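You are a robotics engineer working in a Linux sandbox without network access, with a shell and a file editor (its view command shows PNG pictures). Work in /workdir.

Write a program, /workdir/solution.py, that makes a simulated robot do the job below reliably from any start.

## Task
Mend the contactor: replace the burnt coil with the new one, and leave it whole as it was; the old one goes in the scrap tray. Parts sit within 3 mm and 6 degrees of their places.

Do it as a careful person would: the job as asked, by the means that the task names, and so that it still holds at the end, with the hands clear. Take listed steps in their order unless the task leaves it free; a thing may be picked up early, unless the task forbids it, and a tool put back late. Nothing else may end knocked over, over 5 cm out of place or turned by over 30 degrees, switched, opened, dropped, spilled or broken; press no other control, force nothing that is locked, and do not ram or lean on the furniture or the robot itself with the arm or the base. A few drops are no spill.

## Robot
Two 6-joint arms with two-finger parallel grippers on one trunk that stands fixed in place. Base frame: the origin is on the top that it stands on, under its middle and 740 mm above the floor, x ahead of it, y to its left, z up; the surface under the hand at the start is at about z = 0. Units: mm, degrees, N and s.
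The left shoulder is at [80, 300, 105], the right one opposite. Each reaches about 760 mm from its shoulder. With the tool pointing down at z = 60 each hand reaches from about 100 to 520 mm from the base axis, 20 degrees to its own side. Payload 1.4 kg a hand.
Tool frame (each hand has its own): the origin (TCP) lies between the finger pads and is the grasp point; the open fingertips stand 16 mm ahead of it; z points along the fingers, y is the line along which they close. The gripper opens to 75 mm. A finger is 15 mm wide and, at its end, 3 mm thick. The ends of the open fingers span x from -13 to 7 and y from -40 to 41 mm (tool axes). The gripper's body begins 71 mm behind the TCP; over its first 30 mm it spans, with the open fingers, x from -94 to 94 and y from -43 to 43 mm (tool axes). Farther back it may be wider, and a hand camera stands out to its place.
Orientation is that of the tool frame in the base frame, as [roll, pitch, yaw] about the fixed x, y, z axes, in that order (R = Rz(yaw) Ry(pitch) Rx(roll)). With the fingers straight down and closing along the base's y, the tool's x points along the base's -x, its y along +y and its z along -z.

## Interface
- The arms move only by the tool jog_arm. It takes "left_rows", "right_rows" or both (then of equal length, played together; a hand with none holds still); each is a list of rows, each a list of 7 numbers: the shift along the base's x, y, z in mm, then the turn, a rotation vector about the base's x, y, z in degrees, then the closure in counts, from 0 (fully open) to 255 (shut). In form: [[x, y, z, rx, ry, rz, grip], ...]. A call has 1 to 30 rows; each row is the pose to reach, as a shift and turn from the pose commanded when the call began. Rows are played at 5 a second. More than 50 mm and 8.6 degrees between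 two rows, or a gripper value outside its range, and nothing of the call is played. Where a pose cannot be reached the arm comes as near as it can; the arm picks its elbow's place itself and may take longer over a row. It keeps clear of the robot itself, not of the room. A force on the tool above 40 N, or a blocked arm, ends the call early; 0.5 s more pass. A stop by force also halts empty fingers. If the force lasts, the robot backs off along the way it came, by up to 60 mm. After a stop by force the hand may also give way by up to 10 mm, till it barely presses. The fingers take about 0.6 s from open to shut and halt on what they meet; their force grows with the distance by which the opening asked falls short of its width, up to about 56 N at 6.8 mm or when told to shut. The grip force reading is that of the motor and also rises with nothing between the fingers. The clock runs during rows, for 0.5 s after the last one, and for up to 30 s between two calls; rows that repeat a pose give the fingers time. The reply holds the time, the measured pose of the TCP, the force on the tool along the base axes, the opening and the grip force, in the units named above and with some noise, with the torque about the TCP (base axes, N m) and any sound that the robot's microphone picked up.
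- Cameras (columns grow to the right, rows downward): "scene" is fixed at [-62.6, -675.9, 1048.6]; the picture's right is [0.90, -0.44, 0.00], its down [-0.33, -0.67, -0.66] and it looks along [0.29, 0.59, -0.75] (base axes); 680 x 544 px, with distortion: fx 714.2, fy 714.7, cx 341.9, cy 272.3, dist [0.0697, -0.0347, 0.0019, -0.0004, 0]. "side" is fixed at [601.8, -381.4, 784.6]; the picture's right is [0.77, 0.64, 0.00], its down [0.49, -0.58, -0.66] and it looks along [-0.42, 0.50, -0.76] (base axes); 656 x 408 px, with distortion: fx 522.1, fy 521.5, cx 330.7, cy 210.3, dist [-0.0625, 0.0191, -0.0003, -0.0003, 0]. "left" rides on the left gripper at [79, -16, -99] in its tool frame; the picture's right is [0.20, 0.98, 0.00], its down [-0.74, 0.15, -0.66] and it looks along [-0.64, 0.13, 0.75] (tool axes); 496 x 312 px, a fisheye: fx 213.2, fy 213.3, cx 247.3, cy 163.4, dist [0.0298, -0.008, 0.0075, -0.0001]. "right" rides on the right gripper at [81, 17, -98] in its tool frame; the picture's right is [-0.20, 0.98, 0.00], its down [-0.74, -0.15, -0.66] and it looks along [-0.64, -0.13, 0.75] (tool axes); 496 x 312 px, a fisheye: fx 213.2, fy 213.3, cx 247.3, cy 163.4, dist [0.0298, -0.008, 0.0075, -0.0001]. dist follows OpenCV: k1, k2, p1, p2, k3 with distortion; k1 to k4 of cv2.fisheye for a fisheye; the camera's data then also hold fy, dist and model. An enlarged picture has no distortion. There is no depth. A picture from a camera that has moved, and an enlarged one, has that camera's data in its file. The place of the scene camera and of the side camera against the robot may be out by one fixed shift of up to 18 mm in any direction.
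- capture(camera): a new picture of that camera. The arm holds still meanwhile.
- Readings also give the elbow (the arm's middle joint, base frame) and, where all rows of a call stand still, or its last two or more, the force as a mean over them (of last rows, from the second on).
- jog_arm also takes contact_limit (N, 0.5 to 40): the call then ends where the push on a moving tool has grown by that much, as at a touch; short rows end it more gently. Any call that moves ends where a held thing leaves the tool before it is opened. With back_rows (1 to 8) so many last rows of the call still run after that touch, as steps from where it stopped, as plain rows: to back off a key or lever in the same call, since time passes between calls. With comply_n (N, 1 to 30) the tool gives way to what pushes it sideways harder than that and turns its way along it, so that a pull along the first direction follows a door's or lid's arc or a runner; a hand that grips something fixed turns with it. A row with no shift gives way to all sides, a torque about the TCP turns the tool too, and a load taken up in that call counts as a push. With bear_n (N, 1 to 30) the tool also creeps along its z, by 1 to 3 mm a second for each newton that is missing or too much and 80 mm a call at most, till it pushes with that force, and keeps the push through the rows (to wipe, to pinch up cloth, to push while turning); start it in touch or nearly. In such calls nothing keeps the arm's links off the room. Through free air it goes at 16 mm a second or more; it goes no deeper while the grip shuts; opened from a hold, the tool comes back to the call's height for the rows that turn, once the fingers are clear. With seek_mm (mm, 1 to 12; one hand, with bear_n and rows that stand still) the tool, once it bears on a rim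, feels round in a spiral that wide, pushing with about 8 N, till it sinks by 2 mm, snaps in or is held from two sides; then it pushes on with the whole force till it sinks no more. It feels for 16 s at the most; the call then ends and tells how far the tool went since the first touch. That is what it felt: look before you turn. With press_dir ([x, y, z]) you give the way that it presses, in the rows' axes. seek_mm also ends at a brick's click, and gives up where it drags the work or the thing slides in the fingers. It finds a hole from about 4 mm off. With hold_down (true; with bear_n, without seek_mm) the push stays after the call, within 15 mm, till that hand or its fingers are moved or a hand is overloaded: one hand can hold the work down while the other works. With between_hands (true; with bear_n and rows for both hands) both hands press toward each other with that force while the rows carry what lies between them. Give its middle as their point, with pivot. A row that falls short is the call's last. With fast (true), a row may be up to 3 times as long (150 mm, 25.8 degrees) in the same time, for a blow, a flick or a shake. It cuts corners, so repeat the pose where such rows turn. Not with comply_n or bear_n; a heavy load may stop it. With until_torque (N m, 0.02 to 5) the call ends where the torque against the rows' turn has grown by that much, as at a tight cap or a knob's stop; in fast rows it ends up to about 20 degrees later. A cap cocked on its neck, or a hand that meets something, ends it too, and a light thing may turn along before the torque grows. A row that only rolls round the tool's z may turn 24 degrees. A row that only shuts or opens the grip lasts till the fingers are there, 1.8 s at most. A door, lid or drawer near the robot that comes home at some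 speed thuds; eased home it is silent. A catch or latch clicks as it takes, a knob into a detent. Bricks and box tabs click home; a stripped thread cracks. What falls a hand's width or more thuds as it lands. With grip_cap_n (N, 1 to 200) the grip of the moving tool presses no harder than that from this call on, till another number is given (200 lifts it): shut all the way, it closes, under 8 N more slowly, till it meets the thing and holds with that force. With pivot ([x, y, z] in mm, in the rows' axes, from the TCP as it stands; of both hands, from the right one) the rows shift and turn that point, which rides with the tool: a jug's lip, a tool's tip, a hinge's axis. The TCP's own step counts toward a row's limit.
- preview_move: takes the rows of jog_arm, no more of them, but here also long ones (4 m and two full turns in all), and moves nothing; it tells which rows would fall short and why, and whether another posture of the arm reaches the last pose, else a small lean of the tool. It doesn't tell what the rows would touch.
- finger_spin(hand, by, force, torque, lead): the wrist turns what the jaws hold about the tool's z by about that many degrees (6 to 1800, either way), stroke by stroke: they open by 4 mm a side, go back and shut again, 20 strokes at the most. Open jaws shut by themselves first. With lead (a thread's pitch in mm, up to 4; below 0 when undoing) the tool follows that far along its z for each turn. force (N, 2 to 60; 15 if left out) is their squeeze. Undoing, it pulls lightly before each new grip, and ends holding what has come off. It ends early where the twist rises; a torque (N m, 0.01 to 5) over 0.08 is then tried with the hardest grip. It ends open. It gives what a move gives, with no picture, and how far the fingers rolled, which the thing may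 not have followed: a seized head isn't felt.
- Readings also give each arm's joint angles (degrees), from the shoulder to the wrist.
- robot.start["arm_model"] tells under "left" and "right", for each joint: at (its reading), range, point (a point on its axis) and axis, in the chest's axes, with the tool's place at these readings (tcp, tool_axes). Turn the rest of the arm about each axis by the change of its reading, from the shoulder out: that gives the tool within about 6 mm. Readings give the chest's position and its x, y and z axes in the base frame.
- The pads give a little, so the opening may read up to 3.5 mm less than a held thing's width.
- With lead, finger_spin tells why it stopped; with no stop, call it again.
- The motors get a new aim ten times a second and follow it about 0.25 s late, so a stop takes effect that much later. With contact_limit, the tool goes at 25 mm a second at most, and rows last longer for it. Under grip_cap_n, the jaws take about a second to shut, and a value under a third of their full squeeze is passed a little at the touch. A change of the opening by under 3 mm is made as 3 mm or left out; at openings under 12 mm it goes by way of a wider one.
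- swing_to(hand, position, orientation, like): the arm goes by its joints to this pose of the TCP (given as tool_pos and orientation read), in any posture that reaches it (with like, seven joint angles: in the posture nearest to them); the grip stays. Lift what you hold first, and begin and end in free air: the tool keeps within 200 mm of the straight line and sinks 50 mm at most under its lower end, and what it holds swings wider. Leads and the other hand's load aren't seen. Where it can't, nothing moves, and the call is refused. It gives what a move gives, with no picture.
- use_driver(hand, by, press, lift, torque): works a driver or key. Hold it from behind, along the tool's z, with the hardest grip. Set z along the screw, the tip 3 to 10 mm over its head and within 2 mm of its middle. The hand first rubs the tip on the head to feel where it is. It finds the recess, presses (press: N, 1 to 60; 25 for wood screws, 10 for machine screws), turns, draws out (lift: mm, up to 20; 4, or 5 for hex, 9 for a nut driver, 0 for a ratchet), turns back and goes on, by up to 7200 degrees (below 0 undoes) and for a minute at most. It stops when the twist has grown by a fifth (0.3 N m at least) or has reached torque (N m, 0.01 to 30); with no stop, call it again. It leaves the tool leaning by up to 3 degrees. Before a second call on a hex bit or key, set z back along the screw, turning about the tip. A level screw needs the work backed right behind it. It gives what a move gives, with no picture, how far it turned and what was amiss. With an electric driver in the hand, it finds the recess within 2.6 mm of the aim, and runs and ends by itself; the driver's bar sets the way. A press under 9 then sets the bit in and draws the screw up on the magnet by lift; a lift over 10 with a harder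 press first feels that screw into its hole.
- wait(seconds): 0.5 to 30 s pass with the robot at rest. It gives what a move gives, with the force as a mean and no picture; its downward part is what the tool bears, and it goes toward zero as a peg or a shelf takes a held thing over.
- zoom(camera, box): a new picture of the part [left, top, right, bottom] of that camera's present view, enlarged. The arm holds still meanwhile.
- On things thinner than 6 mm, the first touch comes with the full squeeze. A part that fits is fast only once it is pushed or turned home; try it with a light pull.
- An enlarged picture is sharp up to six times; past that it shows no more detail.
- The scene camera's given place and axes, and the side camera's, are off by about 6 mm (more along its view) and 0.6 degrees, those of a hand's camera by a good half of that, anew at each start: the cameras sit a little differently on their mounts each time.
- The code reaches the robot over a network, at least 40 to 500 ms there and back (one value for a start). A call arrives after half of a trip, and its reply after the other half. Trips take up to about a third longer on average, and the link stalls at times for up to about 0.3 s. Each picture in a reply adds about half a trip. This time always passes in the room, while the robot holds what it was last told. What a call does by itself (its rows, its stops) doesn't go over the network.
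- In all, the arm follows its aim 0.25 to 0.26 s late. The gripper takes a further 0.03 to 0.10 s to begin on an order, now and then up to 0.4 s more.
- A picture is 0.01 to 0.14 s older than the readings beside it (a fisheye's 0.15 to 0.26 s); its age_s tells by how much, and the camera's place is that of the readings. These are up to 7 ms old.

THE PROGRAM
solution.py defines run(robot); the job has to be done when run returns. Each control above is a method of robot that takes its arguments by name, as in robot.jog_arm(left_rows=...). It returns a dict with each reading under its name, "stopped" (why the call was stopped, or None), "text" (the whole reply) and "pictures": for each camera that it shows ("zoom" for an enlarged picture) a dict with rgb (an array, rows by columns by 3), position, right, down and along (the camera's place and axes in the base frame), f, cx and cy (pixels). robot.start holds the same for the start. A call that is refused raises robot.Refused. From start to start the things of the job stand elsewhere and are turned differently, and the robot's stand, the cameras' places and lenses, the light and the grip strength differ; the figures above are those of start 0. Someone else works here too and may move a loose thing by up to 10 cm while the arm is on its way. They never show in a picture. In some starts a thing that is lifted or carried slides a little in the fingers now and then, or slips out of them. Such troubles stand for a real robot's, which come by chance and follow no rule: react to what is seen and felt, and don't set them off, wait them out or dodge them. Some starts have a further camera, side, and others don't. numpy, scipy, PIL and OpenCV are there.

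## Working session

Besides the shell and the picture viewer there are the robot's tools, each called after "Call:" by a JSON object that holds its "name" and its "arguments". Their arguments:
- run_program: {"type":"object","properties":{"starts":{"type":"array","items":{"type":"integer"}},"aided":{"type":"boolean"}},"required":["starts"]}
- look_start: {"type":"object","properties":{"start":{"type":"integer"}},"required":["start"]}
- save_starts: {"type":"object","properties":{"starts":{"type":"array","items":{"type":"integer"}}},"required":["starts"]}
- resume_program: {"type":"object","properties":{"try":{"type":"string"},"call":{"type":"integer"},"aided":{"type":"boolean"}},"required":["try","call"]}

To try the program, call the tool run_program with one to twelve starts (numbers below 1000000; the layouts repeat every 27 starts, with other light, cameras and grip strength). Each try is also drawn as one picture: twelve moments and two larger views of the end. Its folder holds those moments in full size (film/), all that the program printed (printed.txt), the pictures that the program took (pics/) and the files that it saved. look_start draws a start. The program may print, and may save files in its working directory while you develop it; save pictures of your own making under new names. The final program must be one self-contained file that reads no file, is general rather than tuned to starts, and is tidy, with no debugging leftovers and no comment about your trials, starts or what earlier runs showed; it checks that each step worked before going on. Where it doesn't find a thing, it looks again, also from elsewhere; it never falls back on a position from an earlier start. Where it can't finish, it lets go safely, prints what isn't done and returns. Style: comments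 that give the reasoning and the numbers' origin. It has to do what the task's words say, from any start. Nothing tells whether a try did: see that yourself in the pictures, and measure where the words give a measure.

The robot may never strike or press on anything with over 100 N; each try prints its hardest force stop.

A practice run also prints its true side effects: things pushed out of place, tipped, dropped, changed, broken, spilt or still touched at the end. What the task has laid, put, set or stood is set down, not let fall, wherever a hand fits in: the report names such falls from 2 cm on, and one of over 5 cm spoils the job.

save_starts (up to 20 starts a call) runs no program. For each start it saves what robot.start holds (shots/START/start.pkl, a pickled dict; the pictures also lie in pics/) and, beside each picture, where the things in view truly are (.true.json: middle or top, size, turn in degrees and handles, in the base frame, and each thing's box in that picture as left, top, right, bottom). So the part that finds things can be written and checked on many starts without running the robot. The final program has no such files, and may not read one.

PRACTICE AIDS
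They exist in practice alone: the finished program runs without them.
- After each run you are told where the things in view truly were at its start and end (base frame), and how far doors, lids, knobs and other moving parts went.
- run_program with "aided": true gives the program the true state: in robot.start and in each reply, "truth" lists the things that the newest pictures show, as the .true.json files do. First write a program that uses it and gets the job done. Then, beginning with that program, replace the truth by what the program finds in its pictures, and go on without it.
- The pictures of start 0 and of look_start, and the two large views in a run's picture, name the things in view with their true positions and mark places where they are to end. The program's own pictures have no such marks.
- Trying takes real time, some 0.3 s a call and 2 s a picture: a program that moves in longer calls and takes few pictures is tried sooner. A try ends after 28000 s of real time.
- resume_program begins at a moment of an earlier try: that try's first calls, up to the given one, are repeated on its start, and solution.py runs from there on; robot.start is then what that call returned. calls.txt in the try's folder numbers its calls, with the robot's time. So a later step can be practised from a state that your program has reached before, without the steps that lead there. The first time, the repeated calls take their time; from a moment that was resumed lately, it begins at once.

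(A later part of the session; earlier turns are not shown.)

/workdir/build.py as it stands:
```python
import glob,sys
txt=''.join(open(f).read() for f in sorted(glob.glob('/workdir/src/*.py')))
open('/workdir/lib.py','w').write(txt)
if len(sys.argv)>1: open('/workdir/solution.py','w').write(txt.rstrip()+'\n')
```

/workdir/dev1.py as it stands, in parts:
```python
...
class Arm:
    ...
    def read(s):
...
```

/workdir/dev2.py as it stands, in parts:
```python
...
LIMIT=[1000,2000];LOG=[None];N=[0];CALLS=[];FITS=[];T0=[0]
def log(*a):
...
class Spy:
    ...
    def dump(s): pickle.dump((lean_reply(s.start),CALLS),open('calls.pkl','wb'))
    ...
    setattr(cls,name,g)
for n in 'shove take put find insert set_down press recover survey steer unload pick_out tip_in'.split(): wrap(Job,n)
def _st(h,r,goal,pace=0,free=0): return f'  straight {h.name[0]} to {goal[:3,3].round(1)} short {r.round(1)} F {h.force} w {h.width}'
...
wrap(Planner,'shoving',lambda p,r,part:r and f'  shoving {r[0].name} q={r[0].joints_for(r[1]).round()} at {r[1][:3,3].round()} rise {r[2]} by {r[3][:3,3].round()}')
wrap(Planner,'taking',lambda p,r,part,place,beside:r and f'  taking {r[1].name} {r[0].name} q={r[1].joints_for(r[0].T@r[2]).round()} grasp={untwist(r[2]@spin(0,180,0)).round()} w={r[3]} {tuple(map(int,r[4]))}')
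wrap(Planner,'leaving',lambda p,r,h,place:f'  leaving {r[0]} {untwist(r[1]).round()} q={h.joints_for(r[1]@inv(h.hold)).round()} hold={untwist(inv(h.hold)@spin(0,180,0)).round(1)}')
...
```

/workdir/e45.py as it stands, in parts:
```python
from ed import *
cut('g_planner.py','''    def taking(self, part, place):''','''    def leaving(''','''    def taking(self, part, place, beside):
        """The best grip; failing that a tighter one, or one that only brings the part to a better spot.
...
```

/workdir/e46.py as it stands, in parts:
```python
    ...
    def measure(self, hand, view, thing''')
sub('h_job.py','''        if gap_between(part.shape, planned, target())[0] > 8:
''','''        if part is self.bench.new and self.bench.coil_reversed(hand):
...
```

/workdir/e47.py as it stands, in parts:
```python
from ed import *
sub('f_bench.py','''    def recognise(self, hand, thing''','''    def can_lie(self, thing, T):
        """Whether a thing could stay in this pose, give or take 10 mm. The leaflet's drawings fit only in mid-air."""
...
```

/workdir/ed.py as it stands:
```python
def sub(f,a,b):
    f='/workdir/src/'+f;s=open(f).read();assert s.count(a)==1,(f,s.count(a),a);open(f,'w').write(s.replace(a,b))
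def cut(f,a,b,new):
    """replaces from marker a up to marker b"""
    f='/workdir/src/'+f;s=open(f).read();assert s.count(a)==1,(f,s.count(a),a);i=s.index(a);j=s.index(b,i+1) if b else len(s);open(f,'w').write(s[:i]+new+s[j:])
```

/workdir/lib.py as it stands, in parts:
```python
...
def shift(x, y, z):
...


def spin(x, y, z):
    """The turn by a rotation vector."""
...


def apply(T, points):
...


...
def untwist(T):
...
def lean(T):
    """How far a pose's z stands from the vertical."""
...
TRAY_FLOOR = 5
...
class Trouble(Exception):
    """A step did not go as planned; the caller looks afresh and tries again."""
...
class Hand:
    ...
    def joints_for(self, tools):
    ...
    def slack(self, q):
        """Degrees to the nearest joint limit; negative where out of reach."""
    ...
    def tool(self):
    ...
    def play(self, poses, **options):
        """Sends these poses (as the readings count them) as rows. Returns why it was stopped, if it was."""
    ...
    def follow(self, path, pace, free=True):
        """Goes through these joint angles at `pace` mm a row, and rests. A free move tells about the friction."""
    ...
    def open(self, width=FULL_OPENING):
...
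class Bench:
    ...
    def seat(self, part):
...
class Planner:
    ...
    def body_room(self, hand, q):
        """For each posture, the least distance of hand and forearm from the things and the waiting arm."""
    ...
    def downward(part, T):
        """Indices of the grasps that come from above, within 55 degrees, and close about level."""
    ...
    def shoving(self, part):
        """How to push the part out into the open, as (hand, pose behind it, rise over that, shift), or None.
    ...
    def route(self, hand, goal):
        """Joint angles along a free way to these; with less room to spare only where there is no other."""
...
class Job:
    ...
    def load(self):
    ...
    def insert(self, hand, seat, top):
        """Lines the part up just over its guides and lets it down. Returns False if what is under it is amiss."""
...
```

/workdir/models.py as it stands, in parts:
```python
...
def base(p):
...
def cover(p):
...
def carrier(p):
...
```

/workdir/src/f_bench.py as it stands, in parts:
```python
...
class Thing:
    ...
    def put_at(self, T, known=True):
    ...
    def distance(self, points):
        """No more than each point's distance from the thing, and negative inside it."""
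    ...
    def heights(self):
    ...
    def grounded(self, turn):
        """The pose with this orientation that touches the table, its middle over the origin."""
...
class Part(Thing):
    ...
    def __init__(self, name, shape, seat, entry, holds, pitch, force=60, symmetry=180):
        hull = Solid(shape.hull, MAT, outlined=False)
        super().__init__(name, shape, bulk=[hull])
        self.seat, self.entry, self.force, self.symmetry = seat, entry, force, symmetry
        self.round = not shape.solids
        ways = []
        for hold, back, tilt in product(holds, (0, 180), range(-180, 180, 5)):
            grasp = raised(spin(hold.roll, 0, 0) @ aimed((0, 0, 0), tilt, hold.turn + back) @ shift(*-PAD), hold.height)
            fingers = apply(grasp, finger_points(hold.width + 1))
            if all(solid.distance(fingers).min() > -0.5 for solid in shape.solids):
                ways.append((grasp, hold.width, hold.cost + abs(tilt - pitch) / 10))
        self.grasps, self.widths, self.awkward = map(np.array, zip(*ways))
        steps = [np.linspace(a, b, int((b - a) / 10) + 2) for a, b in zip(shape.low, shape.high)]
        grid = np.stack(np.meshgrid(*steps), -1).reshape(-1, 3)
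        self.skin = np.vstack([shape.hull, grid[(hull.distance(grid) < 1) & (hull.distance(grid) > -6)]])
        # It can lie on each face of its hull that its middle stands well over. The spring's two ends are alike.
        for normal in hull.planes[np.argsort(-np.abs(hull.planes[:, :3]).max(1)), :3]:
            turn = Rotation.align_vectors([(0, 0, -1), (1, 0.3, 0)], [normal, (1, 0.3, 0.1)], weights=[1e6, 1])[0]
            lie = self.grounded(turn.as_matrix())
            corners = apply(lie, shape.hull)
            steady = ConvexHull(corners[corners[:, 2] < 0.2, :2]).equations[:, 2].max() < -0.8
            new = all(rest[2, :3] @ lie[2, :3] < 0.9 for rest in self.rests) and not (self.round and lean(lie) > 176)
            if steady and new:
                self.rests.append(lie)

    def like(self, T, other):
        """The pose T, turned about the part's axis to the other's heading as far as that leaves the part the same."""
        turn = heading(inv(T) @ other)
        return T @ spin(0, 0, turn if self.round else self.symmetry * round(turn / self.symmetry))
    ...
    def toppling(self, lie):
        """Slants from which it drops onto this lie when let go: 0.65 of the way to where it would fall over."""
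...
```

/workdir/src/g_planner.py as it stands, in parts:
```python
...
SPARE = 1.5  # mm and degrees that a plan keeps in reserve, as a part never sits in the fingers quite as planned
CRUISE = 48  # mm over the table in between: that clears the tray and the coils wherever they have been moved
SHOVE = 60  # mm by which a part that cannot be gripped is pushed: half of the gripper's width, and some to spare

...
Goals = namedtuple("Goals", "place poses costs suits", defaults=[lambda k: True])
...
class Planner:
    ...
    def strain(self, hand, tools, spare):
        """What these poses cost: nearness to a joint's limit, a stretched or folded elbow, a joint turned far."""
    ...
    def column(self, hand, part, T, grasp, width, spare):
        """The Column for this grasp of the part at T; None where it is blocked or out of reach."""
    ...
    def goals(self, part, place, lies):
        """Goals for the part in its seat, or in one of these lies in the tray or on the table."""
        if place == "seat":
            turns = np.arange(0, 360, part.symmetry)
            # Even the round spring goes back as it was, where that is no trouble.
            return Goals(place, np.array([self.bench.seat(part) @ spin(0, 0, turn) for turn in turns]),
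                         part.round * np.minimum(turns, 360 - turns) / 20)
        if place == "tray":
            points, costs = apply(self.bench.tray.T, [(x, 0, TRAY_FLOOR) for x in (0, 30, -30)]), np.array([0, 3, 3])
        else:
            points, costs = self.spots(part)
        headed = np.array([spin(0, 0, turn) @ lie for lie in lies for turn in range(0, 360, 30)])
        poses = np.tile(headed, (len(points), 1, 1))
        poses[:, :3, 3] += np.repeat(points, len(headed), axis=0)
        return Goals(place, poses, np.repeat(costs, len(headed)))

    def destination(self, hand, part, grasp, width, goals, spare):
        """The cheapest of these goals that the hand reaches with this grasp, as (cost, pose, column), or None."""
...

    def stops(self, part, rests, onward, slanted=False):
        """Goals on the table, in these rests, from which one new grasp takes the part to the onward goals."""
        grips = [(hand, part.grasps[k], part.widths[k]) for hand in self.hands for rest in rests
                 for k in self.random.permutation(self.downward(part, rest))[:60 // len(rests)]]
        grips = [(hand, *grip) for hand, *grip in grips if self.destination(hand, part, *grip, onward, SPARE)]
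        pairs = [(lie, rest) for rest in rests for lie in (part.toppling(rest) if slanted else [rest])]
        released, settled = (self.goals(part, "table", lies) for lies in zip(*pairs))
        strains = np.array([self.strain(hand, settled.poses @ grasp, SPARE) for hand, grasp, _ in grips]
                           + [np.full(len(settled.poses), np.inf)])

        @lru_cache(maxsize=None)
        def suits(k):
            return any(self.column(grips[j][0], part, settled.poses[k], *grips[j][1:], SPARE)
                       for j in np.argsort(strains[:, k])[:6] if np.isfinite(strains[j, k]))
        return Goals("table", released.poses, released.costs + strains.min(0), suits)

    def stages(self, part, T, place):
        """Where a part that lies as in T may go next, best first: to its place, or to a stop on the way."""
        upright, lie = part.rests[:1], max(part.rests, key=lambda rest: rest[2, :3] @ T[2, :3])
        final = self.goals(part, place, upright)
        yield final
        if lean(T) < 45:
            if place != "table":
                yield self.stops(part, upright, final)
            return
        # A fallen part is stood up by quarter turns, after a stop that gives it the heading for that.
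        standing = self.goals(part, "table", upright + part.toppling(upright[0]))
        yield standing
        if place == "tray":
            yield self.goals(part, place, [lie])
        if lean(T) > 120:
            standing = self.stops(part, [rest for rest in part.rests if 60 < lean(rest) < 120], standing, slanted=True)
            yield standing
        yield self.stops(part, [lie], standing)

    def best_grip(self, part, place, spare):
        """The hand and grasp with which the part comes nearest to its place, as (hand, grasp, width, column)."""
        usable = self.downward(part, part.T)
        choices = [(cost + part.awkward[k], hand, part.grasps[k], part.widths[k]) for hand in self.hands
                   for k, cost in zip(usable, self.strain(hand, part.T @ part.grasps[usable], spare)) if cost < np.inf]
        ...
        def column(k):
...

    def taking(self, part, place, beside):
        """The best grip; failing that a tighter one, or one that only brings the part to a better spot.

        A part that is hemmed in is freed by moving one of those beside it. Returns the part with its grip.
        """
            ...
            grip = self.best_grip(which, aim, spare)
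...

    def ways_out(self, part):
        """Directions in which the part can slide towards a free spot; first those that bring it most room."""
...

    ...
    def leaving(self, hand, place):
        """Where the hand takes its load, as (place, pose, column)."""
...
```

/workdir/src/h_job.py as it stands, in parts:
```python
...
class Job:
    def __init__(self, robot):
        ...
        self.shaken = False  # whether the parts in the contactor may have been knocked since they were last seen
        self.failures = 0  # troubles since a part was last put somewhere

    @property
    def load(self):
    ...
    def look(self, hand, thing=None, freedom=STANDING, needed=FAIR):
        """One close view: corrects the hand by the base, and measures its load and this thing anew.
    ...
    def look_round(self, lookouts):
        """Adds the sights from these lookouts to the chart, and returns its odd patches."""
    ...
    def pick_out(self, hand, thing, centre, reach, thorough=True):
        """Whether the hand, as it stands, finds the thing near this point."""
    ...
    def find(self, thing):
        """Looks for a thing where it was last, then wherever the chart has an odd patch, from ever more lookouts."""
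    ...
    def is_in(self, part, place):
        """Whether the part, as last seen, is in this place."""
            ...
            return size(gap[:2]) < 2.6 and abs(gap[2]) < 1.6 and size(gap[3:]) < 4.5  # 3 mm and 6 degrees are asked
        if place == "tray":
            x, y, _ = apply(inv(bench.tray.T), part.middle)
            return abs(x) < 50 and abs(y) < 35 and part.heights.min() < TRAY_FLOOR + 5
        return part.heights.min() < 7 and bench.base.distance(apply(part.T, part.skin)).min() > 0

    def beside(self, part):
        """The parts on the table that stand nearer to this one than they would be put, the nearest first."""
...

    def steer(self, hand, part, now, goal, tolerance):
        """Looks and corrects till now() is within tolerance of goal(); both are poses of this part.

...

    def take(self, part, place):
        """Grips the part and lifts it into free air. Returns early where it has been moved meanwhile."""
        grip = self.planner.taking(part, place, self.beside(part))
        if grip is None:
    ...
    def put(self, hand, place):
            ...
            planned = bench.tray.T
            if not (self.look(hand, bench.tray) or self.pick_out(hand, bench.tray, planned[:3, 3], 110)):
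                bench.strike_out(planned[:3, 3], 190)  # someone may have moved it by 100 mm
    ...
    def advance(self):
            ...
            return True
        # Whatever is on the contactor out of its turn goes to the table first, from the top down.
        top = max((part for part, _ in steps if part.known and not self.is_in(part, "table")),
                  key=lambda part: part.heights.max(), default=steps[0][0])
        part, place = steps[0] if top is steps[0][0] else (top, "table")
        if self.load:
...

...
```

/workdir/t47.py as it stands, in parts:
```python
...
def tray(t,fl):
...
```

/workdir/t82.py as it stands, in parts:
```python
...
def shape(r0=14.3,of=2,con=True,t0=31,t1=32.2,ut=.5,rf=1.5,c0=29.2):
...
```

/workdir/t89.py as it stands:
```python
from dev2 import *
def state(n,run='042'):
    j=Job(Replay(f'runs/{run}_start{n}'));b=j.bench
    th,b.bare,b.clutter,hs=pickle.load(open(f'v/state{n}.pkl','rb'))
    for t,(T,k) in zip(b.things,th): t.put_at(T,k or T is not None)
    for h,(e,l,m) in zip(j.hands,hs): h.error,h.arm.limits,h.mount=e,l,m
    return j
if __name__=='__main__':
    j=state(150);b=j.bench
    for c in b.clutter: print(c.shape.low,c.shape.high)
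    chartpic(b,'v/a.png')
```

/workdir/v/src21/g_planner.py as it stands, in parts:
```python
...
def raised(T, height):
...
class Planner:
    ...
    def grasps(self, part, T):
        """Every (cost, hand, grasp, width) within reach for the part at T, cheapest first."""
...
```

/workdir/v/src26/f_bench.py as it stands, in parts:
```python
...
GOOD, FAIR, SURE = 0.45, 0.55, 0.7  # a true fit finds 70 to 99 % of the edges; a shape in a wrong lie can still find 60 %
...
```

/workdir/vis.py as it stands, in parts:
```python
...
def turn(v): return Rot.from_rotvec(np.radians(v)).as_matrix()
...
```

```bash
cd /workdir && cat > e48.py <<'E'
from ed import *
# footing
sub('f_bench.py','''            lie = self.grounded(turn.as_matrix())
            corners = apply(lie, shape.hull)
            steady = ConvexHull(corners[corners[:, 2] < 0.2, :2]).equations[:, 2].max() < -0.8
            new = all(rest[2, :3] @ lie[2, :3] < 0.9 for rest in self.rests) and not (self.round and lean(lie) > 176)
            if steady and new:
                self.rests.append(lie)
''','''            lie = self.grounded(turn.as_matrix())
            new = all(rest[2, :3] @ lie[2, :3] < 0.9 for rest in self.rests) and not (self.round and lean(lie) > 176)
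            if new and self.footing(lie) > 0.8:
                self.rests.append(lie)

    def footing(self, lie):
        """How far the part's middle is inside the edge of what it lies on."""
        corners = apply(lie, self.shape.hull)
        return -ConvexHull(corners[corners[:, 2] < 0.2, :2]).equations[:, 2].max()
''')
sub('g_planner.py','''        if lean(T) > 120:
            standing = self.stops(part, [rest for rest in part.rests if 60 < lean(rest) < 120], standing, slanted=True)
            yield standing
        yield self.stops(part, [lie], standing)
''','''        if lean(T) > 120:
            # From its head it goes by way of a side; not the carrier's corners, which have under 2 mm of footing.
            sides = [rest for rest in part.rests if 60 < lean(rest) < 120 and part.footing(rest) > 2.5]
            standing = self.stops(part, sides, standing, slanted=True)
            yield standing
        yield self.stops(part, [lie], standing)
        if 120 < lean(lie) < 170:  # aslant, it may offer no grasp for that turn till it is set right on its head
            yield self.stops(part, [max(part.rests, key=lean)], standing)
''')
cut('g_planner.py','    def taking(self, part, place, beside):','    def ways_out','''    def taking(self, moves):
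        """The first of these moves, each (part, place), that can be made: the part with its best grip, or None."""
        for (part, place), spare in product(moves, (SPARE, 0.3)):
            grip = self.best_grip(part, place, spare)
            if grip:
                return part, *grip
        return None

''')
sub('h_job.py','''        self.failures = 0  # troubles since a part was last put somewhere
''','''        self.failures = 0  # troubles since a part was last put somewhere
        self.rearranged = []  # the parts that were moved only to make way
''')
sub('h_job.py','''        if place == "tray":
            x, y, _ = apply(inv(bench.tray.T), part.middle)
            return abs(x) < 50 and abs(y) < 35 and part.heights.min() < TRAY_FLOOR + 5
        return part.heights.min() < 7 and bench.base.distance(apply(part.T, part.skin)).min() > 0
''','''        if place == "tray":
            x, y, _ = apply(inv(bench.tray.T), part.middle)
            return abs(x) < 58 and abs(y) < 43 and part.heights.min() < TRAY_FLOOR + 5  # its walls are at 66 and 51
        clear = bench.base.distance(apply(part.T, part.skin)).min() > 0 and not self.is_in(part, "tray")
        return clear and part.heights.min() < 7
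''')
cut('h_job.py','    def beside(self, part):','    def steer','''    def way_round(self, part, place):
        """Where no grip brings the part towards its place: one that moves it, or what crowds it or its place, aside.

        First the chart is drawn anew, as a thing that has been pushed unnoticed is on it a second time.
        """
        bench = self.bench
        if len(self.rearranged) > 8:
            raise Trouble(f"no way is found for the {part.name}")
        others = [other for other in bench.parts if other is not part and self.is_in(other, "table")]
        for thing in [bench.tray, *others]:
            thing.known = False
            self.find(thing)
        bench.sights.clear()
        self.look_round((0, 1))
        crowded = part, {"seat": bench.base, "tray": bench.tray}.get(place, part)
        gaps = {other: min(thing.distance(apply(other.T, other.skin)).min() for thing in crowded) for other in others}
        near = [other for other in sorted(others, key=gaps.get) if gaps[other] < 65]  # nearer than they would be put
        aside = [(which, "table") for which in sorted([part, *near], key=self.rearranged.count)]
        grip = self.planner.taking(dict.fromkeys([(part, place), *aside]))
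        self.rearranged.append(grip[0] if grip else part)
        return grip

''')
sub('h_job.py','grip = self.planner.taking(part, place, self.beside(part))','grip = self.planner.taking([(part, place)]) or self.way_round(part, place)')
sub('h_job.py','''            if not (self.look(hand, bench.tray) or self.pick_out(hand, bench.tray, planned[:3, 3], 110)):''',
'''            if not (self.look(hand, bench.tray, needed=SURE) or self.pick_out(hand, bench.tray, planned[:3, 3], 110)):''')
sub('h_job.py','''        # Whatever is on the contactor out of its turn goes to the table first, from the top down.
        top = max((part for part, _ in steps if part.known and not self.is_in(part, "table")),
                  key=lambda part: part.heights.max(), default=steps[0][0])
''','''        # Whatever is in the tray or on the contactor out of its turn goes to the table first, from the top down.
        top = max((part for part, _ in steps if part.known and not self.is_in(part, "table")),
                  key=lambda part: (self.is_in(part, "tray"), part.heights.max()), default=steps[0][0])
''')
sub('h_job.py','''        self.rearranged = []  # the parts that were moved only to make way
''','''        self.rearranged = []  # the parts that were moved only to make way
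''')
E
python3 e48.py && python3 build.py && awk 'length>120' src/*.py
python3 - <<'E'
s=open('/workdir/dev2.py').read()
s=s.replace("lambda p,r,part,place,beside:r and","lambda p,r,moves:r and").replace("'shove take put","'way_round shove take put")
open('/workdir/dev2.py','w').write(s)
E
cat > t92.py <<'E'
from t89 import *
import time
def chain_(j,part,place):
    out=[];t=time.time()
    for n in range(7):
        g=j.planner.taking([(part,place)])
        if not g:
            g=j.planner.taking([(part,'table')]);out.append('FALLBACK')
            if not g: out.append('NONE');break
        _,h,grasp,w,col=g
        # emulate leaving
        h.load,h.hold,h.width=part,inv(grasp),w;T=part.T;h.q=h.joints_for(raised(T@grasp,col.loaded));part.T=None
        try: pl,goal,c=j.planner.leaving(h,place)
        except Trouble as e: out.append(str(e));h.load=None;break
        h.load=None
        if pl!='table': out.append(f'{h.name[0]}{w}>{pl}');break
        rest=max(part.rests,key=lambda r:r[2,:3]@goal[2,:3])
        cands=[(r,l) for r in part.rests for l in [r]+part.toppling(r)]
        r,l=max(cands,key=lambda c:c[1][2,:3]@goal[2,:3]+1e-4*part.footing(c[0]))
        part.put_at(goal@inv(l)@r)
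        out.append(f'{h.name[0]}{w}>{lean(r):.0f}')
    return ' '.join(out)+f' ({time.time()-t:.0f}s)'
if __name__=='__main__':
    j=state(172);b=j.bench
    which=sys.argv[1];part=getattr(b,which);keep=part.T
    rng=np.random.default_rng(int(sys.argv[2]))
    if which in('old','new','spring'):
        for p in b.parts[b.parts.index(part)+1:3]: p.put_at(shift(330,484-60*b.parts.index(p),0))
        b.carrier.put_at(shift(330,-400,0))
        if which=='old': b.old.put_at(None)
    rests=list(part.rests[1:])
    if which=='carrier': rests=[rests[k] for k in (0,2,3,7,9,10)]+[part.grounded(spin(0,161,0))]
    for r in rests:
        for xy in ((156,0),(406,261)):
            part.put_at(shift(*xy,0)@spin(0,0,rng.uniform(0,360))@r)
            print(which,r[2,:3].round(2),xy,chain_(j,part,'tray' if which=='old' else 'seat'),flush=True)
E
export OMP_NUM_THREADS=1 OPENBLAS_NUM_THREADS=1; (timeout 560 python3 t92.py carrier 0 > v/o1.txt 2>&1 &  timeout 560 python3 t92.py cover 0 > v/o2.txt 2>&1; wait); cat v/o1.txt v/o2.txt
```

```text
Traceback (most recent call last):
  File "/workdir/t92.py", line 24, in <module>
    j=state(172);b=j.bench
  File "/workdir/t89.py", line 4, in state
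    th,b.bare,b.clutter,hs=pickle.load(open(f'v/state{n}.pkl','rb'))
                                       ~~~~^^^^^^^^^^^^^^^^^^^^^^^^
FileNotFoundError: [Errno 2] No such file or directory: 'v/state172.pkl'
Traceback (most recent call last):
  File "/workdir/t92.py", line 24, in <module>
    j=state(172);b=j.bench
  File "/workdir/t89.py", line 4, in state
    th,b.bare,b.clutter,hs=pickle.load(open(f'v/state{n}.pkl','rb'))
                                       ~~~~^^^^^^^^^^^^^^^^^^^^^^^^
FileNotFoundError: [Errno 2] No such file or directory: 'v/state172.pkl'
```

```bash
cd /workdir && python3 - <<'E'
from t89 import *
j=state(150);b=j.bench
b.base.put_at(shift(350,131,0));b.tray.put_at(shift(312,-106,0));b.leaflet.put_at(shift(598,149,0))
b.old.put_at(shift(312,-106,5));b.new.put_at(b.seat(b.new));b.spring.put_at(b.seat(b.spring));b.cover.put_at(shift(333,340,0));b.carrier.put_at(shift(330,484,0))
b.clutter=[]
b.bare=(CELLS[...,0]>130)&(np.abs(CELLS[...,1])<560)&(np.min([t.distance(CELLS+(0,0,2)) for t in (b.base,b.tray,b.leaflet,b.stand)],axis=0)>4)
for h in j.hands: h.error=np.zeros(18)
pickle.dump(([(t.T,t.known) for t in b.things],b.bare,b.clutter,[(h.error,h.arm.limits,h.mount) for h in j.hands]),open('v/state172.pkl','wb'))
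E
export OMP_NUM_THREADS=1 OPENBLAS_NUM_THREADS=1; (timeout 560 python3 t92.py carrier 0 > v/o1.txt 2>&1 &  timeout 560 python3 t92.py cover 0 > v/o2.txt 2>&1; wait); cat v/o1.txt v/o2.txt
```

```text
carrier [-0.  1. -0.] (156, 0) r62>90 r62>0 FALLBACK NONE (8s)
carrier [-0.  1. -0.] (406, 261) l62>90 l62>0 l40>0 l40>seat (9s)
carrier [ 0.  0. -1.] (156, 0) l62>90 r62>0 r40>0 r40>seat (18s)
carrier [ 0.  0. -1.] (406, 261) l62>90 l62>0 l40>seat (16s)
carrier [-0.89 -0.45  0.  ] (156, 0) l40>0 l40>seat (1s)
carrier [-0.89 -0.45  0.  ] (406, 261) FALLBACK NONE (0s)
carrier [-0.    0.81  0.59] (156, 0) l62>0 l40>seat (2s)
carrier [-0.    0.81  0.59] (406, 261) l62>0 l40>0 l40>seat (3s)
carrier [ 0.75 -0.   -0.67] (156, 0) l40>180 l62>90 l62>0 l40>seat (38s)
carrier [ 0.75 -0.   -0.67] (406, 261) l40>180 l62>90 l62>0 l40>seat (41s)
carrier [-0.75  0.   -0.67] (156, 0) r40>180 r62>90 r62>0 r40>0 r40>seat (41s)
carrier [-0.75  0.   -0.67] (406, 261) l40>180 l62>90 l62>0 l40>0 l40>seat (39s)
carrier [-0.33  0.   -0.95] (156, 0) l40>180 l62>90 l62>0 l40>seat (33s)
carrier [-0.33  0.   -0.95] (406, 261) l62>90 l62>0 l40>0 l40>seat (17s)
cover [ 1. -0. -0.] (156, 0) r56>0 r56>0 r56>seat (3s)
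cover [ 1. -0. -0.] (406, 261) l56>0 l56>seat (1s)
cover [ 0. -1.  0.] (156, 0) r45>90 r45>0 r56>0 r56>seat (3s)
cover [ 0. -1.  0.] (406, 261) l45>0 l45>seat (0s)
cover [-1.  0.  0.] (156, 0) l56>0 l56>seat (1s)
cover [-1.  0.  0.] (406, 261) l56>0 l56>seat (1s)
cover [ 0.  0. -1.] (156, 0) l56>90 l56>0 l56>seat (28s)
cover [ 0.  0. -1.] (406, 261) l56>90 l56>0 l56>seat (28s)
cover [-0.  1. -0.] (156, 0) r45>90 r45>0 r56>0 r56>seat (4s)
cover [-0.  1. -0.] (406, 261) l45>90 l45>seat (1s)
cover [-0.7   0.   -0.72] (156, 0) l56>90 l56>0 l56>seat (28s)
cover [-0.7   0.   -0.72] (406, 261) l56>90 l56>0 l56>seat (25s)
cover [ 0.7  -0.   -0.72] (156, 0) l56>90 l56>0 l56>seat (28s)
cover [ 0.7  -0.   -0.72] (406, 261) l56>90 l56>0 l56>seat (25s)
```

```bash
cd /workdir && cat > t93.py <<'E'
from t92 import *
j=state(172);b=j.bench;part=b.carrier
rng=np.random.default_rng(0)
part.put_at(shift(156,0,0)@spin(0,0,rng.uniform(0,360))@part.rests[1])
print(chain_(j,part,'seat'),untwist(part.T).round(),part.middle)
for h in j.hands:
    us=j.planner.downward(part,part.T);q=h.joints_for(part.T@part.grasps[us]);s=h.slack(q)
    print(h.name,h.arm.limits.T);
    for k in np.argsort(-s)[:5]: print(q[k].round(),s[k].round(1),part.widths[us[k]],j.planner.body_room(h,q[k:k+1]))
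print(j.planner.shoving(part))
E
python3 t93.py
```

```text
r62>90 r62>0 FALLBACK NONE (7s) [214. 268.  -0.  -0.  -0. 180.] [214. 268.  25.]
left [[-148.  -88.   28.  -88.    2. -118.]
 [ 173.  118.  131.   88.  178.  118.]]
[  7.  17. 118.  74.  87.   6.] 12.9 40 [-4.04]
[  6.  22. 115.  77.  86.   5.] 10.5 40 [-4.05]
[  7.  13. 121.  71.  87.   6.] 10.0 40 [-4.03]
[  6.  27. 112.  81.  86.   5.] 7.4 40 [-4.05]
[  7.   8. 124.  68.  88.   7.] 7.0 40 [-4.01]
right [[-148.  -88.   28.  -88.    2. -118.]
 [ 173.  118.  131.   88.  178.  118.]]
[ 72.  45.  76.  16.  77. -13.] 47.8 62 [9.56]
[ 72.  42.  84.   5.  76. -12.] 47.4 62 [-2.09]
[ 71.  41.  90.  -5.  75. -11.] 40.6 62 [-13.76]
[ 72.  49.  66.  26.  79. -14.] 38.5 62 [9.99]
[ 73.  54.  55.  37.  80. -14.] 27.1 62 [11.83]
(<lib.Hand object at 0x7fa8491696d0>, array([[ -0.35,  -0.93,  -0.05, 214.73],
       [ -0.61,   0.19,   0.77, 219.74],
       [ -0.71,   0.3 ,  -0.64,  22.84],
       [  0.  ,   0.  ,   0.  ,   1.  ]]), np.int64(35), array([[ 1.,  0.,  0.,  0.],
       [ 0.,  1.,  0., 67.],
       [ 0.,  0.,  1.,  0.],
       [ 0.,  0.,  0.,  1.]]))
```

```bash
cd /workdir && cat > e49.py <<'E'
from ed import *
sub('g_planner.py','''for lie in (part.toppling(rest) if slanted else [rest])]''','''for lie in [rest] + slanted * part.toppling(rest)]''')
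sub('g_planner.py','''        # A fallen part is stood up by quarter turns, after a stop that gives it the heading for that.
        standing = self.goals(part, "table", upright + part.toppling(upright[0]))
''','''        # A fallen part is stood up by quarter turns, after a stop that gives it the heading for that.
        # The hand reaches farther when it leans, so spots come first from which the part can also be taken upright.
        for aim in dict.fromkeys((place, "table")):
            yield self.stops(part, upright, self.goals(part, aim, upright), slanted=True)
        standing = self.goals(part, "table", upright + part.toppling(upright[0]))
''')
E
python3 e49.py && python3 build.py && awk 'length>120' src/*.py
export OMP_NUM_THREADS=1 OPENBLAS_NUM_THREADS=1; (timeout 570 python3 t92.py carrier 0 > v/o1.txt 2>&1 &  (timeout 300 python3 t92.py new 0; timeout 270 python3 t92.py cover 0) > v/o2.txt 2>&1; wait); cat v/o1.txt v/o2.txt
```

```text
carrier [-0.  1. -0.] (156, 0) r62>90 r62>0 r40>seat (40s)
carrier [-0.  1. -0.] (406, 261) l62>90 l62>0 l40>seat (39s)
carrier [ 0.  0. -1.] (156, 0) l62>90 r62>0 r40>seat (47s)
carrier [ 0.  0. -1.] (406, 261) l62>90 l62>0 l40>seat (47s)
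carrier [-0.89 -0.45  0.  ] (156, 0) l40>0 l40>seat (3s)
carrier [-0.89 -0.45  0.  ] (406, 261) FALLBACK NONE (0s)
carrier [-0.    0.81  0.59] (156, 0) l62>0 l40>seat (5s)
carrier [-0.    0.81  0.59] (406, 261) l62>0 l40>seat (3s)
carrier [ 0.75 -0.   -0.67] (156, 0) l40>180 l62>90 l62>0 l40>seat (101s)
carrier [ 0.75 -0.   -0.67] (406, 261) l40>180 l62>180 l62>90 r62>0 r40>seat (151s)
carrier [-0.75  0.   -0.67] (156, 0) r40>180 r62>90 r62>0 r40>seat (97s)
new [ 0. -1.  0.] (156, 0) r38>0 l46>seat (5s)
new [ 0. -1.  0.] (406, 261) l38>0 l46>seat (5s)
new [ 1. -0. -0.] (156, 0) r46>0 l46>seat (4s)
new [ 1. -0. -0.] (406, 261) l46>0 l46>seat (4s)
new [-1.  0.  0.] (156, 0) l46>0 l46>seat (5s)
new [-1.  0.  0.] (406, 261) l46>0 l46>seat (4s)
new [-0.  1. -0.] (156, 0) r38>0 l46>seat (6s)
new [-0.  1. -0.] (406, 261) l38>0 l46>seat (5s)
new [ 0.  0. -1.] (156, 0) l46>90 r46>0 l46>seat (76s)
new [ 0.  0. -1.] (406, 261) l46>180 l38>90 l38>0 l46>seat (158s)
cover [ 1. -0. -0.] (156, 0) r56>0 l45>seat (4s)
cover [ 1. -0. -0.] (406, 261) l56>0 l56>seat (4s)
cover [ 0. -1.  0.] (156, 0) r45>90 r45>0 r56>0 r56>seat (54s)
cover [ 0. -1.  0.] (406, 261) l45>0 l56>seat (4s)
cover [-1.  0.  0.] (156, 0) l56>0 l56>seat (4s)
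cover [-1.  0.  0.] (406, 261) l56>0 l56>seat (4s)
cover [ 0.  0. -1.] (156, 0) l56>90 l56>0 l56>seat (59s)
cover [ 0.  0. -1.] (406, 261) l56>90 l56>0 l56>seat (57s)
cover [-0.  1. -0.] (156, 0) r45>90 r45>0 r56>0 r56>seat (51s)
cover [-0.  1. -0.] (406, 261) l45>90 l45>seat (24s)
```

```bash
cd /workdir && cat > e50.py <<'E'
from ed import *
cut('g_planner.py','    def stops(self','    def stages','''    def stops(self, part, rests, onward, slanted=False):
        """Goals on the table, in these rests, from which one new grasp takes the part to the onward goals."""
        settled, grips, strains = self.goals(part, "table", rests), [], []
        for hand, rest in product(self.hands, rests):
            for k in self.random.permutation(self.downward(part, rest))[:60 // len(rests)]:
                if self.destination(hand, part, part.grasps[k], part.widths[k], onward, SPARE):
                    grips.append((hand, part.grasps[k], part.widths[k]))
                    strains.append(self.strain(hand, settled.poses @ part.grasps[k], SPARE) + part.awkward[k])
        strains = np.array(strains + [np.full(len(settled.poses), np.inf)])
        lies = [(lie, k) for k, rest in enumerate(rests) for lie in [rest] + slanted * part.toppling(rest)]
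        released = self.goals(part, "table", [lie for lie, _ in lies])
        # For each released pose, the index of the one in which it settles.
        ends = np.arange(len(settled.poses)).reshape(-1, len(rests), len(HEADINGS))[:, [k for _, k in lies]].ravel()

        @lru_cache(maxsize=None)
        def suits(k):
            return any(self.column(grips[j][0], part, settled.poses[k], *grips[j][1:], SPARE)
                       for j in np.argsort(strains[:, k])[:6] if np.isfinite(strains[j, k]))
        return Goals("table", released.poses, released.costs + strains.min(0)[ends], lambda k: suits(ends[k]))

''')
sub('g_planner.py','for lie in lies for turn in range(0, 360, 30)])','for lie in lies for turn in HEADINGS])')
sub('g_planner.py','''SHOVE = 60 ''','''HEADINGS = range(0, 360, 30)  # in which a part may be set down
SHOVE = 60 ''')
sub('g_planner.py','''        for aim in dict.fromkeys((place, "table")):
            yield self.stops(part, upright, self.goals(part, aim, upright), slanted=True)
''','''        for aim in dict.fromkeys((place, "table")) if lean(T) <= 120 else ():
            yield self.stops(part, upright, self.goals(part, aim, upright), slanted=True)
''')
E
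python3 e50.py && python3 build.py && awk 'length>120' src/*.py; grep -n -A32 "def stages" src/g_planner.py
export OMP_NUM_THREADS=1 OPENBLAS_NUM_THREADS=1; (timeout 570 python3 t92.py carrier 0 > v/o1.txt 2>&1 &  (timeout 200 python3 t92.py old 1; timeout 100 python3 t92.py spring 0; timeout 270 python3 t92.py cover 0) > v/o2.txt 2>&1; wait); cat v/o1.txt v/o2.txt
```

```text
151:    def stages(self, part, T, place):
152-        """Where a part that lies as in T may go next, best first: to its place, or to a stop on the way."""
153-        upright, lie = part.rests[:1], max(part.rests, key=lambda rest: rest[2, :3] @ T[2, :3])
154-        final = self.goals(part, place, upright)
155-        yield final
156-        if lean(T) < 45:
157-            if place != "table":
158-                yield self.stops(part, upright, final)
159-            return
160-        # A fallen part is stood up by quarter turns, after a stop that gives it the heading for that.
161-        # The hand reaches farther when it leans, so spots come first from which the part can also be taken upright.
162-        for aim in dict.fromkeys((place, "table")) if lean(T) <= 120 else ():
163-            yield self.stops(part, upright, self.goals(part, aim, upright), slanted=True)
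164-        standing = self.goals(part, "table", upright + part.toppling(upright[0]))
165-        yield standing
166-        if place == "tray":
167-            yield self.goals(part, place, [lie])
168-        if lean(T) > 120:
169-            # From its head it goes by way of a side; not the carrier's corners, which have under 2 mm of footing.
170-            sides = [rest for rest in part.rests if 60 < lean(rest) < 120 and part.footing(rest) > 2.5]
171-            standing = self.stops(part, sides, standing, slanted=True)
172-            yield standing
173-        yield self.stops(part, [lie], standing)
174-        if 120 < lean(lie) < 170:  # aslant, it may offer no grasp for that turn till it is set right on its head
175-            yield self.stops(part, [max(part.rests, key=lean)], standing)
176-
177-    def best_grip(self, part, place, spare):
178-        """The hand and grasp with which the part comes nearest to its place, as (hand, grasp, width, column)."""
179-        usable = self.downward(part, part.T)
180-        choices = [(cost + part.awkward[k], hand, part.grasps[k], part.widths[k]) for hand in self.hands
181-                   for k, cost in zip(usable, self.strain(hand, part.T @ part.grasps[usable], spare)) if cost < np.inf]
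182-        choices.sort(key=lambda choice: choice[0])
183-
carrier [-0.  1. -0.] (156, 0) r62>90 l62>0 l40>seat (21s)
carrier [-0.  1. -0.] (406, 261) l62>90 l62>0 l40>seat (21s)
carrier [ 0.  0. -1.] (156, 0) l62>90 r62>0 r40>seat (8s)
carrier [ 0.  0. -1.] (406, 261) l62>90 r62>0 r40>seat (9s)
carrier [-0.89 -0.45  0.  ] (156, 0) l40>0 l40>seat (1s)
carrier [-0.89 -0.45  0.  ] (406, 261) FALLBACK NONE (0s)
carrier [-0.    0.81  0.59] (156, 0) l62>0 l40>seat (3s)
carrier [-0.    0.81  0.59] (406, 261) l62>0 l40>seat (2s)
carrier [ 0.75 -0.   -0.67] (156, 0) l40>180 l62>90 l62>0 l40>seat (25s)
carrier [ 0.75 -0.   -0.67] (406, 261) l40>180 l62>90 l62>0 l40>seat (25s)
carrier [-0.75  0.   -0.67] (156, 0) r40>180 r62>90 r62>0 r40>seat (24s)
carrier [-0.75  0.   -0.67] (406, 261) l40>180 l62>90 l62>0 l40>seat (26s)
carrier [-0.33  0.   -0.95] (156, 0) l40>180 l62>90 l62>0 l40>seat (24s)
carrier [-0.33  0.   -0.95] (406, 261) l62>90 l62>0 l40>seat (12s)
old [ 0. -1.  0.] (156, 0) l38>0 l38>tray (6s)
old [ 0. -1.  0.] (406, 261) l38>0 r46>tray (6s)
old [ 1. -0. -0.] (156, 0) l46>0 r38>tray (6s)
old [ 1. -0. -0.] (406, 261) l46>0 l46>tray (6s)
old [-1.  0.  0.] (156, 0) r46>0 l38>tray (6s)
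old [-1.  0.  0.] (406, 261) l46>tray (15s)
old [-0.  1. -0.] (156, 0) l38>0 l38>tray (6s)
old [-0.  1. -0.] (406, 261) l38>0 l38>tray (6s)
old [ 0.  0. -1.] (156, 0) r46>tray (1s)
old [ 0.  0. -1.] (406, 261) l38>tray (0s)
spring [-0.98 -0.2   0.  ] (156, 0) l30>90 l30>seat (56s)
spring [-0.98 -0.2   0.  ] (406, 261) l30>0 l30>seat (12s)
spring [ 0.98  0.2  -0.  ] (156, 0) r30>0 l30>seat (13s)
spring [ 0.98  0.2  -0.  ] (406, 261) l30>0 l30>seat (11s)
cover [ 1. -0. -0.] (156, 0) r56>0 r56>seat (2s)
cover [ 1. -0. -0.] (406, 261) l56>0 l56>seat (2s)
cover [ 0. -1.  0.] (156, 0) r45>90 r45>0 r56>0 r56>seat (24s)
cover [ 0. -1.  0.] (406, 261) l45>0 l56>seat (2s)
cover [-1.  0.  0.] (156, 0) l56>0 l56>seat (2s)
cover [-1.  0.  0.] (406, 261) l56>0 l56>seat (2s)
cover [ 0.  0. -1.] (156, 0) l56>90 l56>0 l56>seat (14s)
cover [ 0.  0. -1.] (406, 261) l56>90 l56>0 l56>seat (13s)
cover [-0.  1. -0.] (156, 0) r45>90 r45>0 r56>0 r56>seat (27s)
cover [-0.  1. -0.] (406, 261) l45>90 r45>0 r56>0 r56>seat (27s)
cover [-0.7   0.   -0.72] (156, 0) l56>90 l56>0 l56>seat (12s)
cover [-0.7   0.   -0.72] (406, 261) l56>90 l56>0 l56>seat (10s)
cover [ 0.7  -0.   -0.72] (156, 0) l56>90 l56>0 l56>seat (11s)
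cover [ 0.7  -0.   -0.72] (406, 261) l56>90 l56>0 l56>seat (10s)
```

```bash
cd /workdir && cat solution.py && ls v/*.py && python3 build.py && cp lib.py v/lib43.py && grep -l "drop\|open(" v/*sol*.py v/force*.py 2>/dev/null; for f in v/dropsol.py v/shovesol.py; do [ -f $f ] && { echo "## $f"; cat $f; }; done; ls runs | tail -5
```

```text
import sys;sys.path.insert(0,'/workdir')
from dev2 import *
def run(robot):
    spy=Spy(robot)
    try: Job(spy).run()
    except End: print('CUT by the dev watchdog')
    finally: spy.dump();log('real',time.time()-spy.t0,'cpu',time.process_time())
v/devsol.py
v/lib21.py
v/lib23.py
v/lib25.py
v/lib26.py
v/lib29.py
v/lib30.py
v/lib31.py
v/lib32.py
v/lib34.py
v/lib36.py
v/lib37.py
v/lib38.py
v/lib42.py
v/newlib.py
v/springphoto.py
042_start168
042_start169
042_start170
042_start171
042_start172
```

```bash
cd /workdir && cat > v/drill.py <<'E'
import sys;sys.path.insert(0,'/workdir')
from dev2 import *
import zlib
def run(robot):
    spy=Spy(robot);LIMIT[:]=[1100,2600]
    rng=np.random.default_rng(zlib.crc32(robot.start['text'].encode())+SEED)
    name=rng.choice(WHICH);nth=[int(rng.integers(2)) if name in('cover','carrier','spring') else 0];frac=rng.uniform(0.15,0.7)
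    carry=Job.carry
    def c(self,hand,q):
        if hand.load.name==name:
            nth[0]-=1
            if nth[0]==-1:
                path=self.planner.route(hand,q);hand.follow(path[:int(frac*len(path))+1],14)
                log('!! DRILL drop',name,untwist(hand.tool@hand.hold).round());print('DRILL drop',name,(hand.tool@hand.hold)[:3,3].round())
                hand.grip=int(255*(1-min((hand.width+12)/75,1)));hand.play([hand.command]*3);hand.grip=255;hand.play([hand.command]*8)
                raise Trouble('drill')
        return carry(self,hand,q)
    Job.carry=c
    try: Job(spy).run()
    except End: print('CUT by the dev watchdog')
    finally: Job.carry=carry;spy.dump();log('real',time.time()-spy.t0,'cpu',time.process_time())
SEED=0;WHICH=['carrier']*3+['cover','spring','burnt coil','new coil']
E
cp v/drill.py solution.py; cat sm.py
```

```text
"""summary of the latest runs: python3 sm.py first [last]"""
import sys,glob,re,os
a=int(sys.argv[1]);b=int(sys.argv[2]) if len(sys.argv)>2 else 10**6
for d in sorted(glob.glob('/workdir/runs/*'),key=lambda d:int(os.path.basename(d).split('_')[0])):
    n=int(os.path.basename(d).split('_')[0])
    if not a<=n<=b or not os.path.exists(d+'/log.txt'): continue
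    L=open(d+'/log.txt').read().split('\n');part='';out=[];last=None
    for l in L:
        m=re.search(r'> take (.*) t=',l)
        if m: part=m.group(1)
        if '!!' in l and 'TROUBLE' in l or 'REFUSED' in l or 'thud' in l:
            t=re.sub(r'; the commanded.*|!! (TROUBLE in )?|stopped in row \d+ \(\w+ hand\): ','',l)[:90]+f' <{part}>'
            if t.split(']',1)[1]!=last: out.append(t)
            last=t.split(']',1)[1]
    hands=''.join(m.group(1) for l in L for m in [re.search(r'taking (\w)',l)] if m)
    print(os.path.basename(d),hands,'snap' if any('snap' in l for l in L) else '-');[print('   ',o) for o in out[:6]]
```

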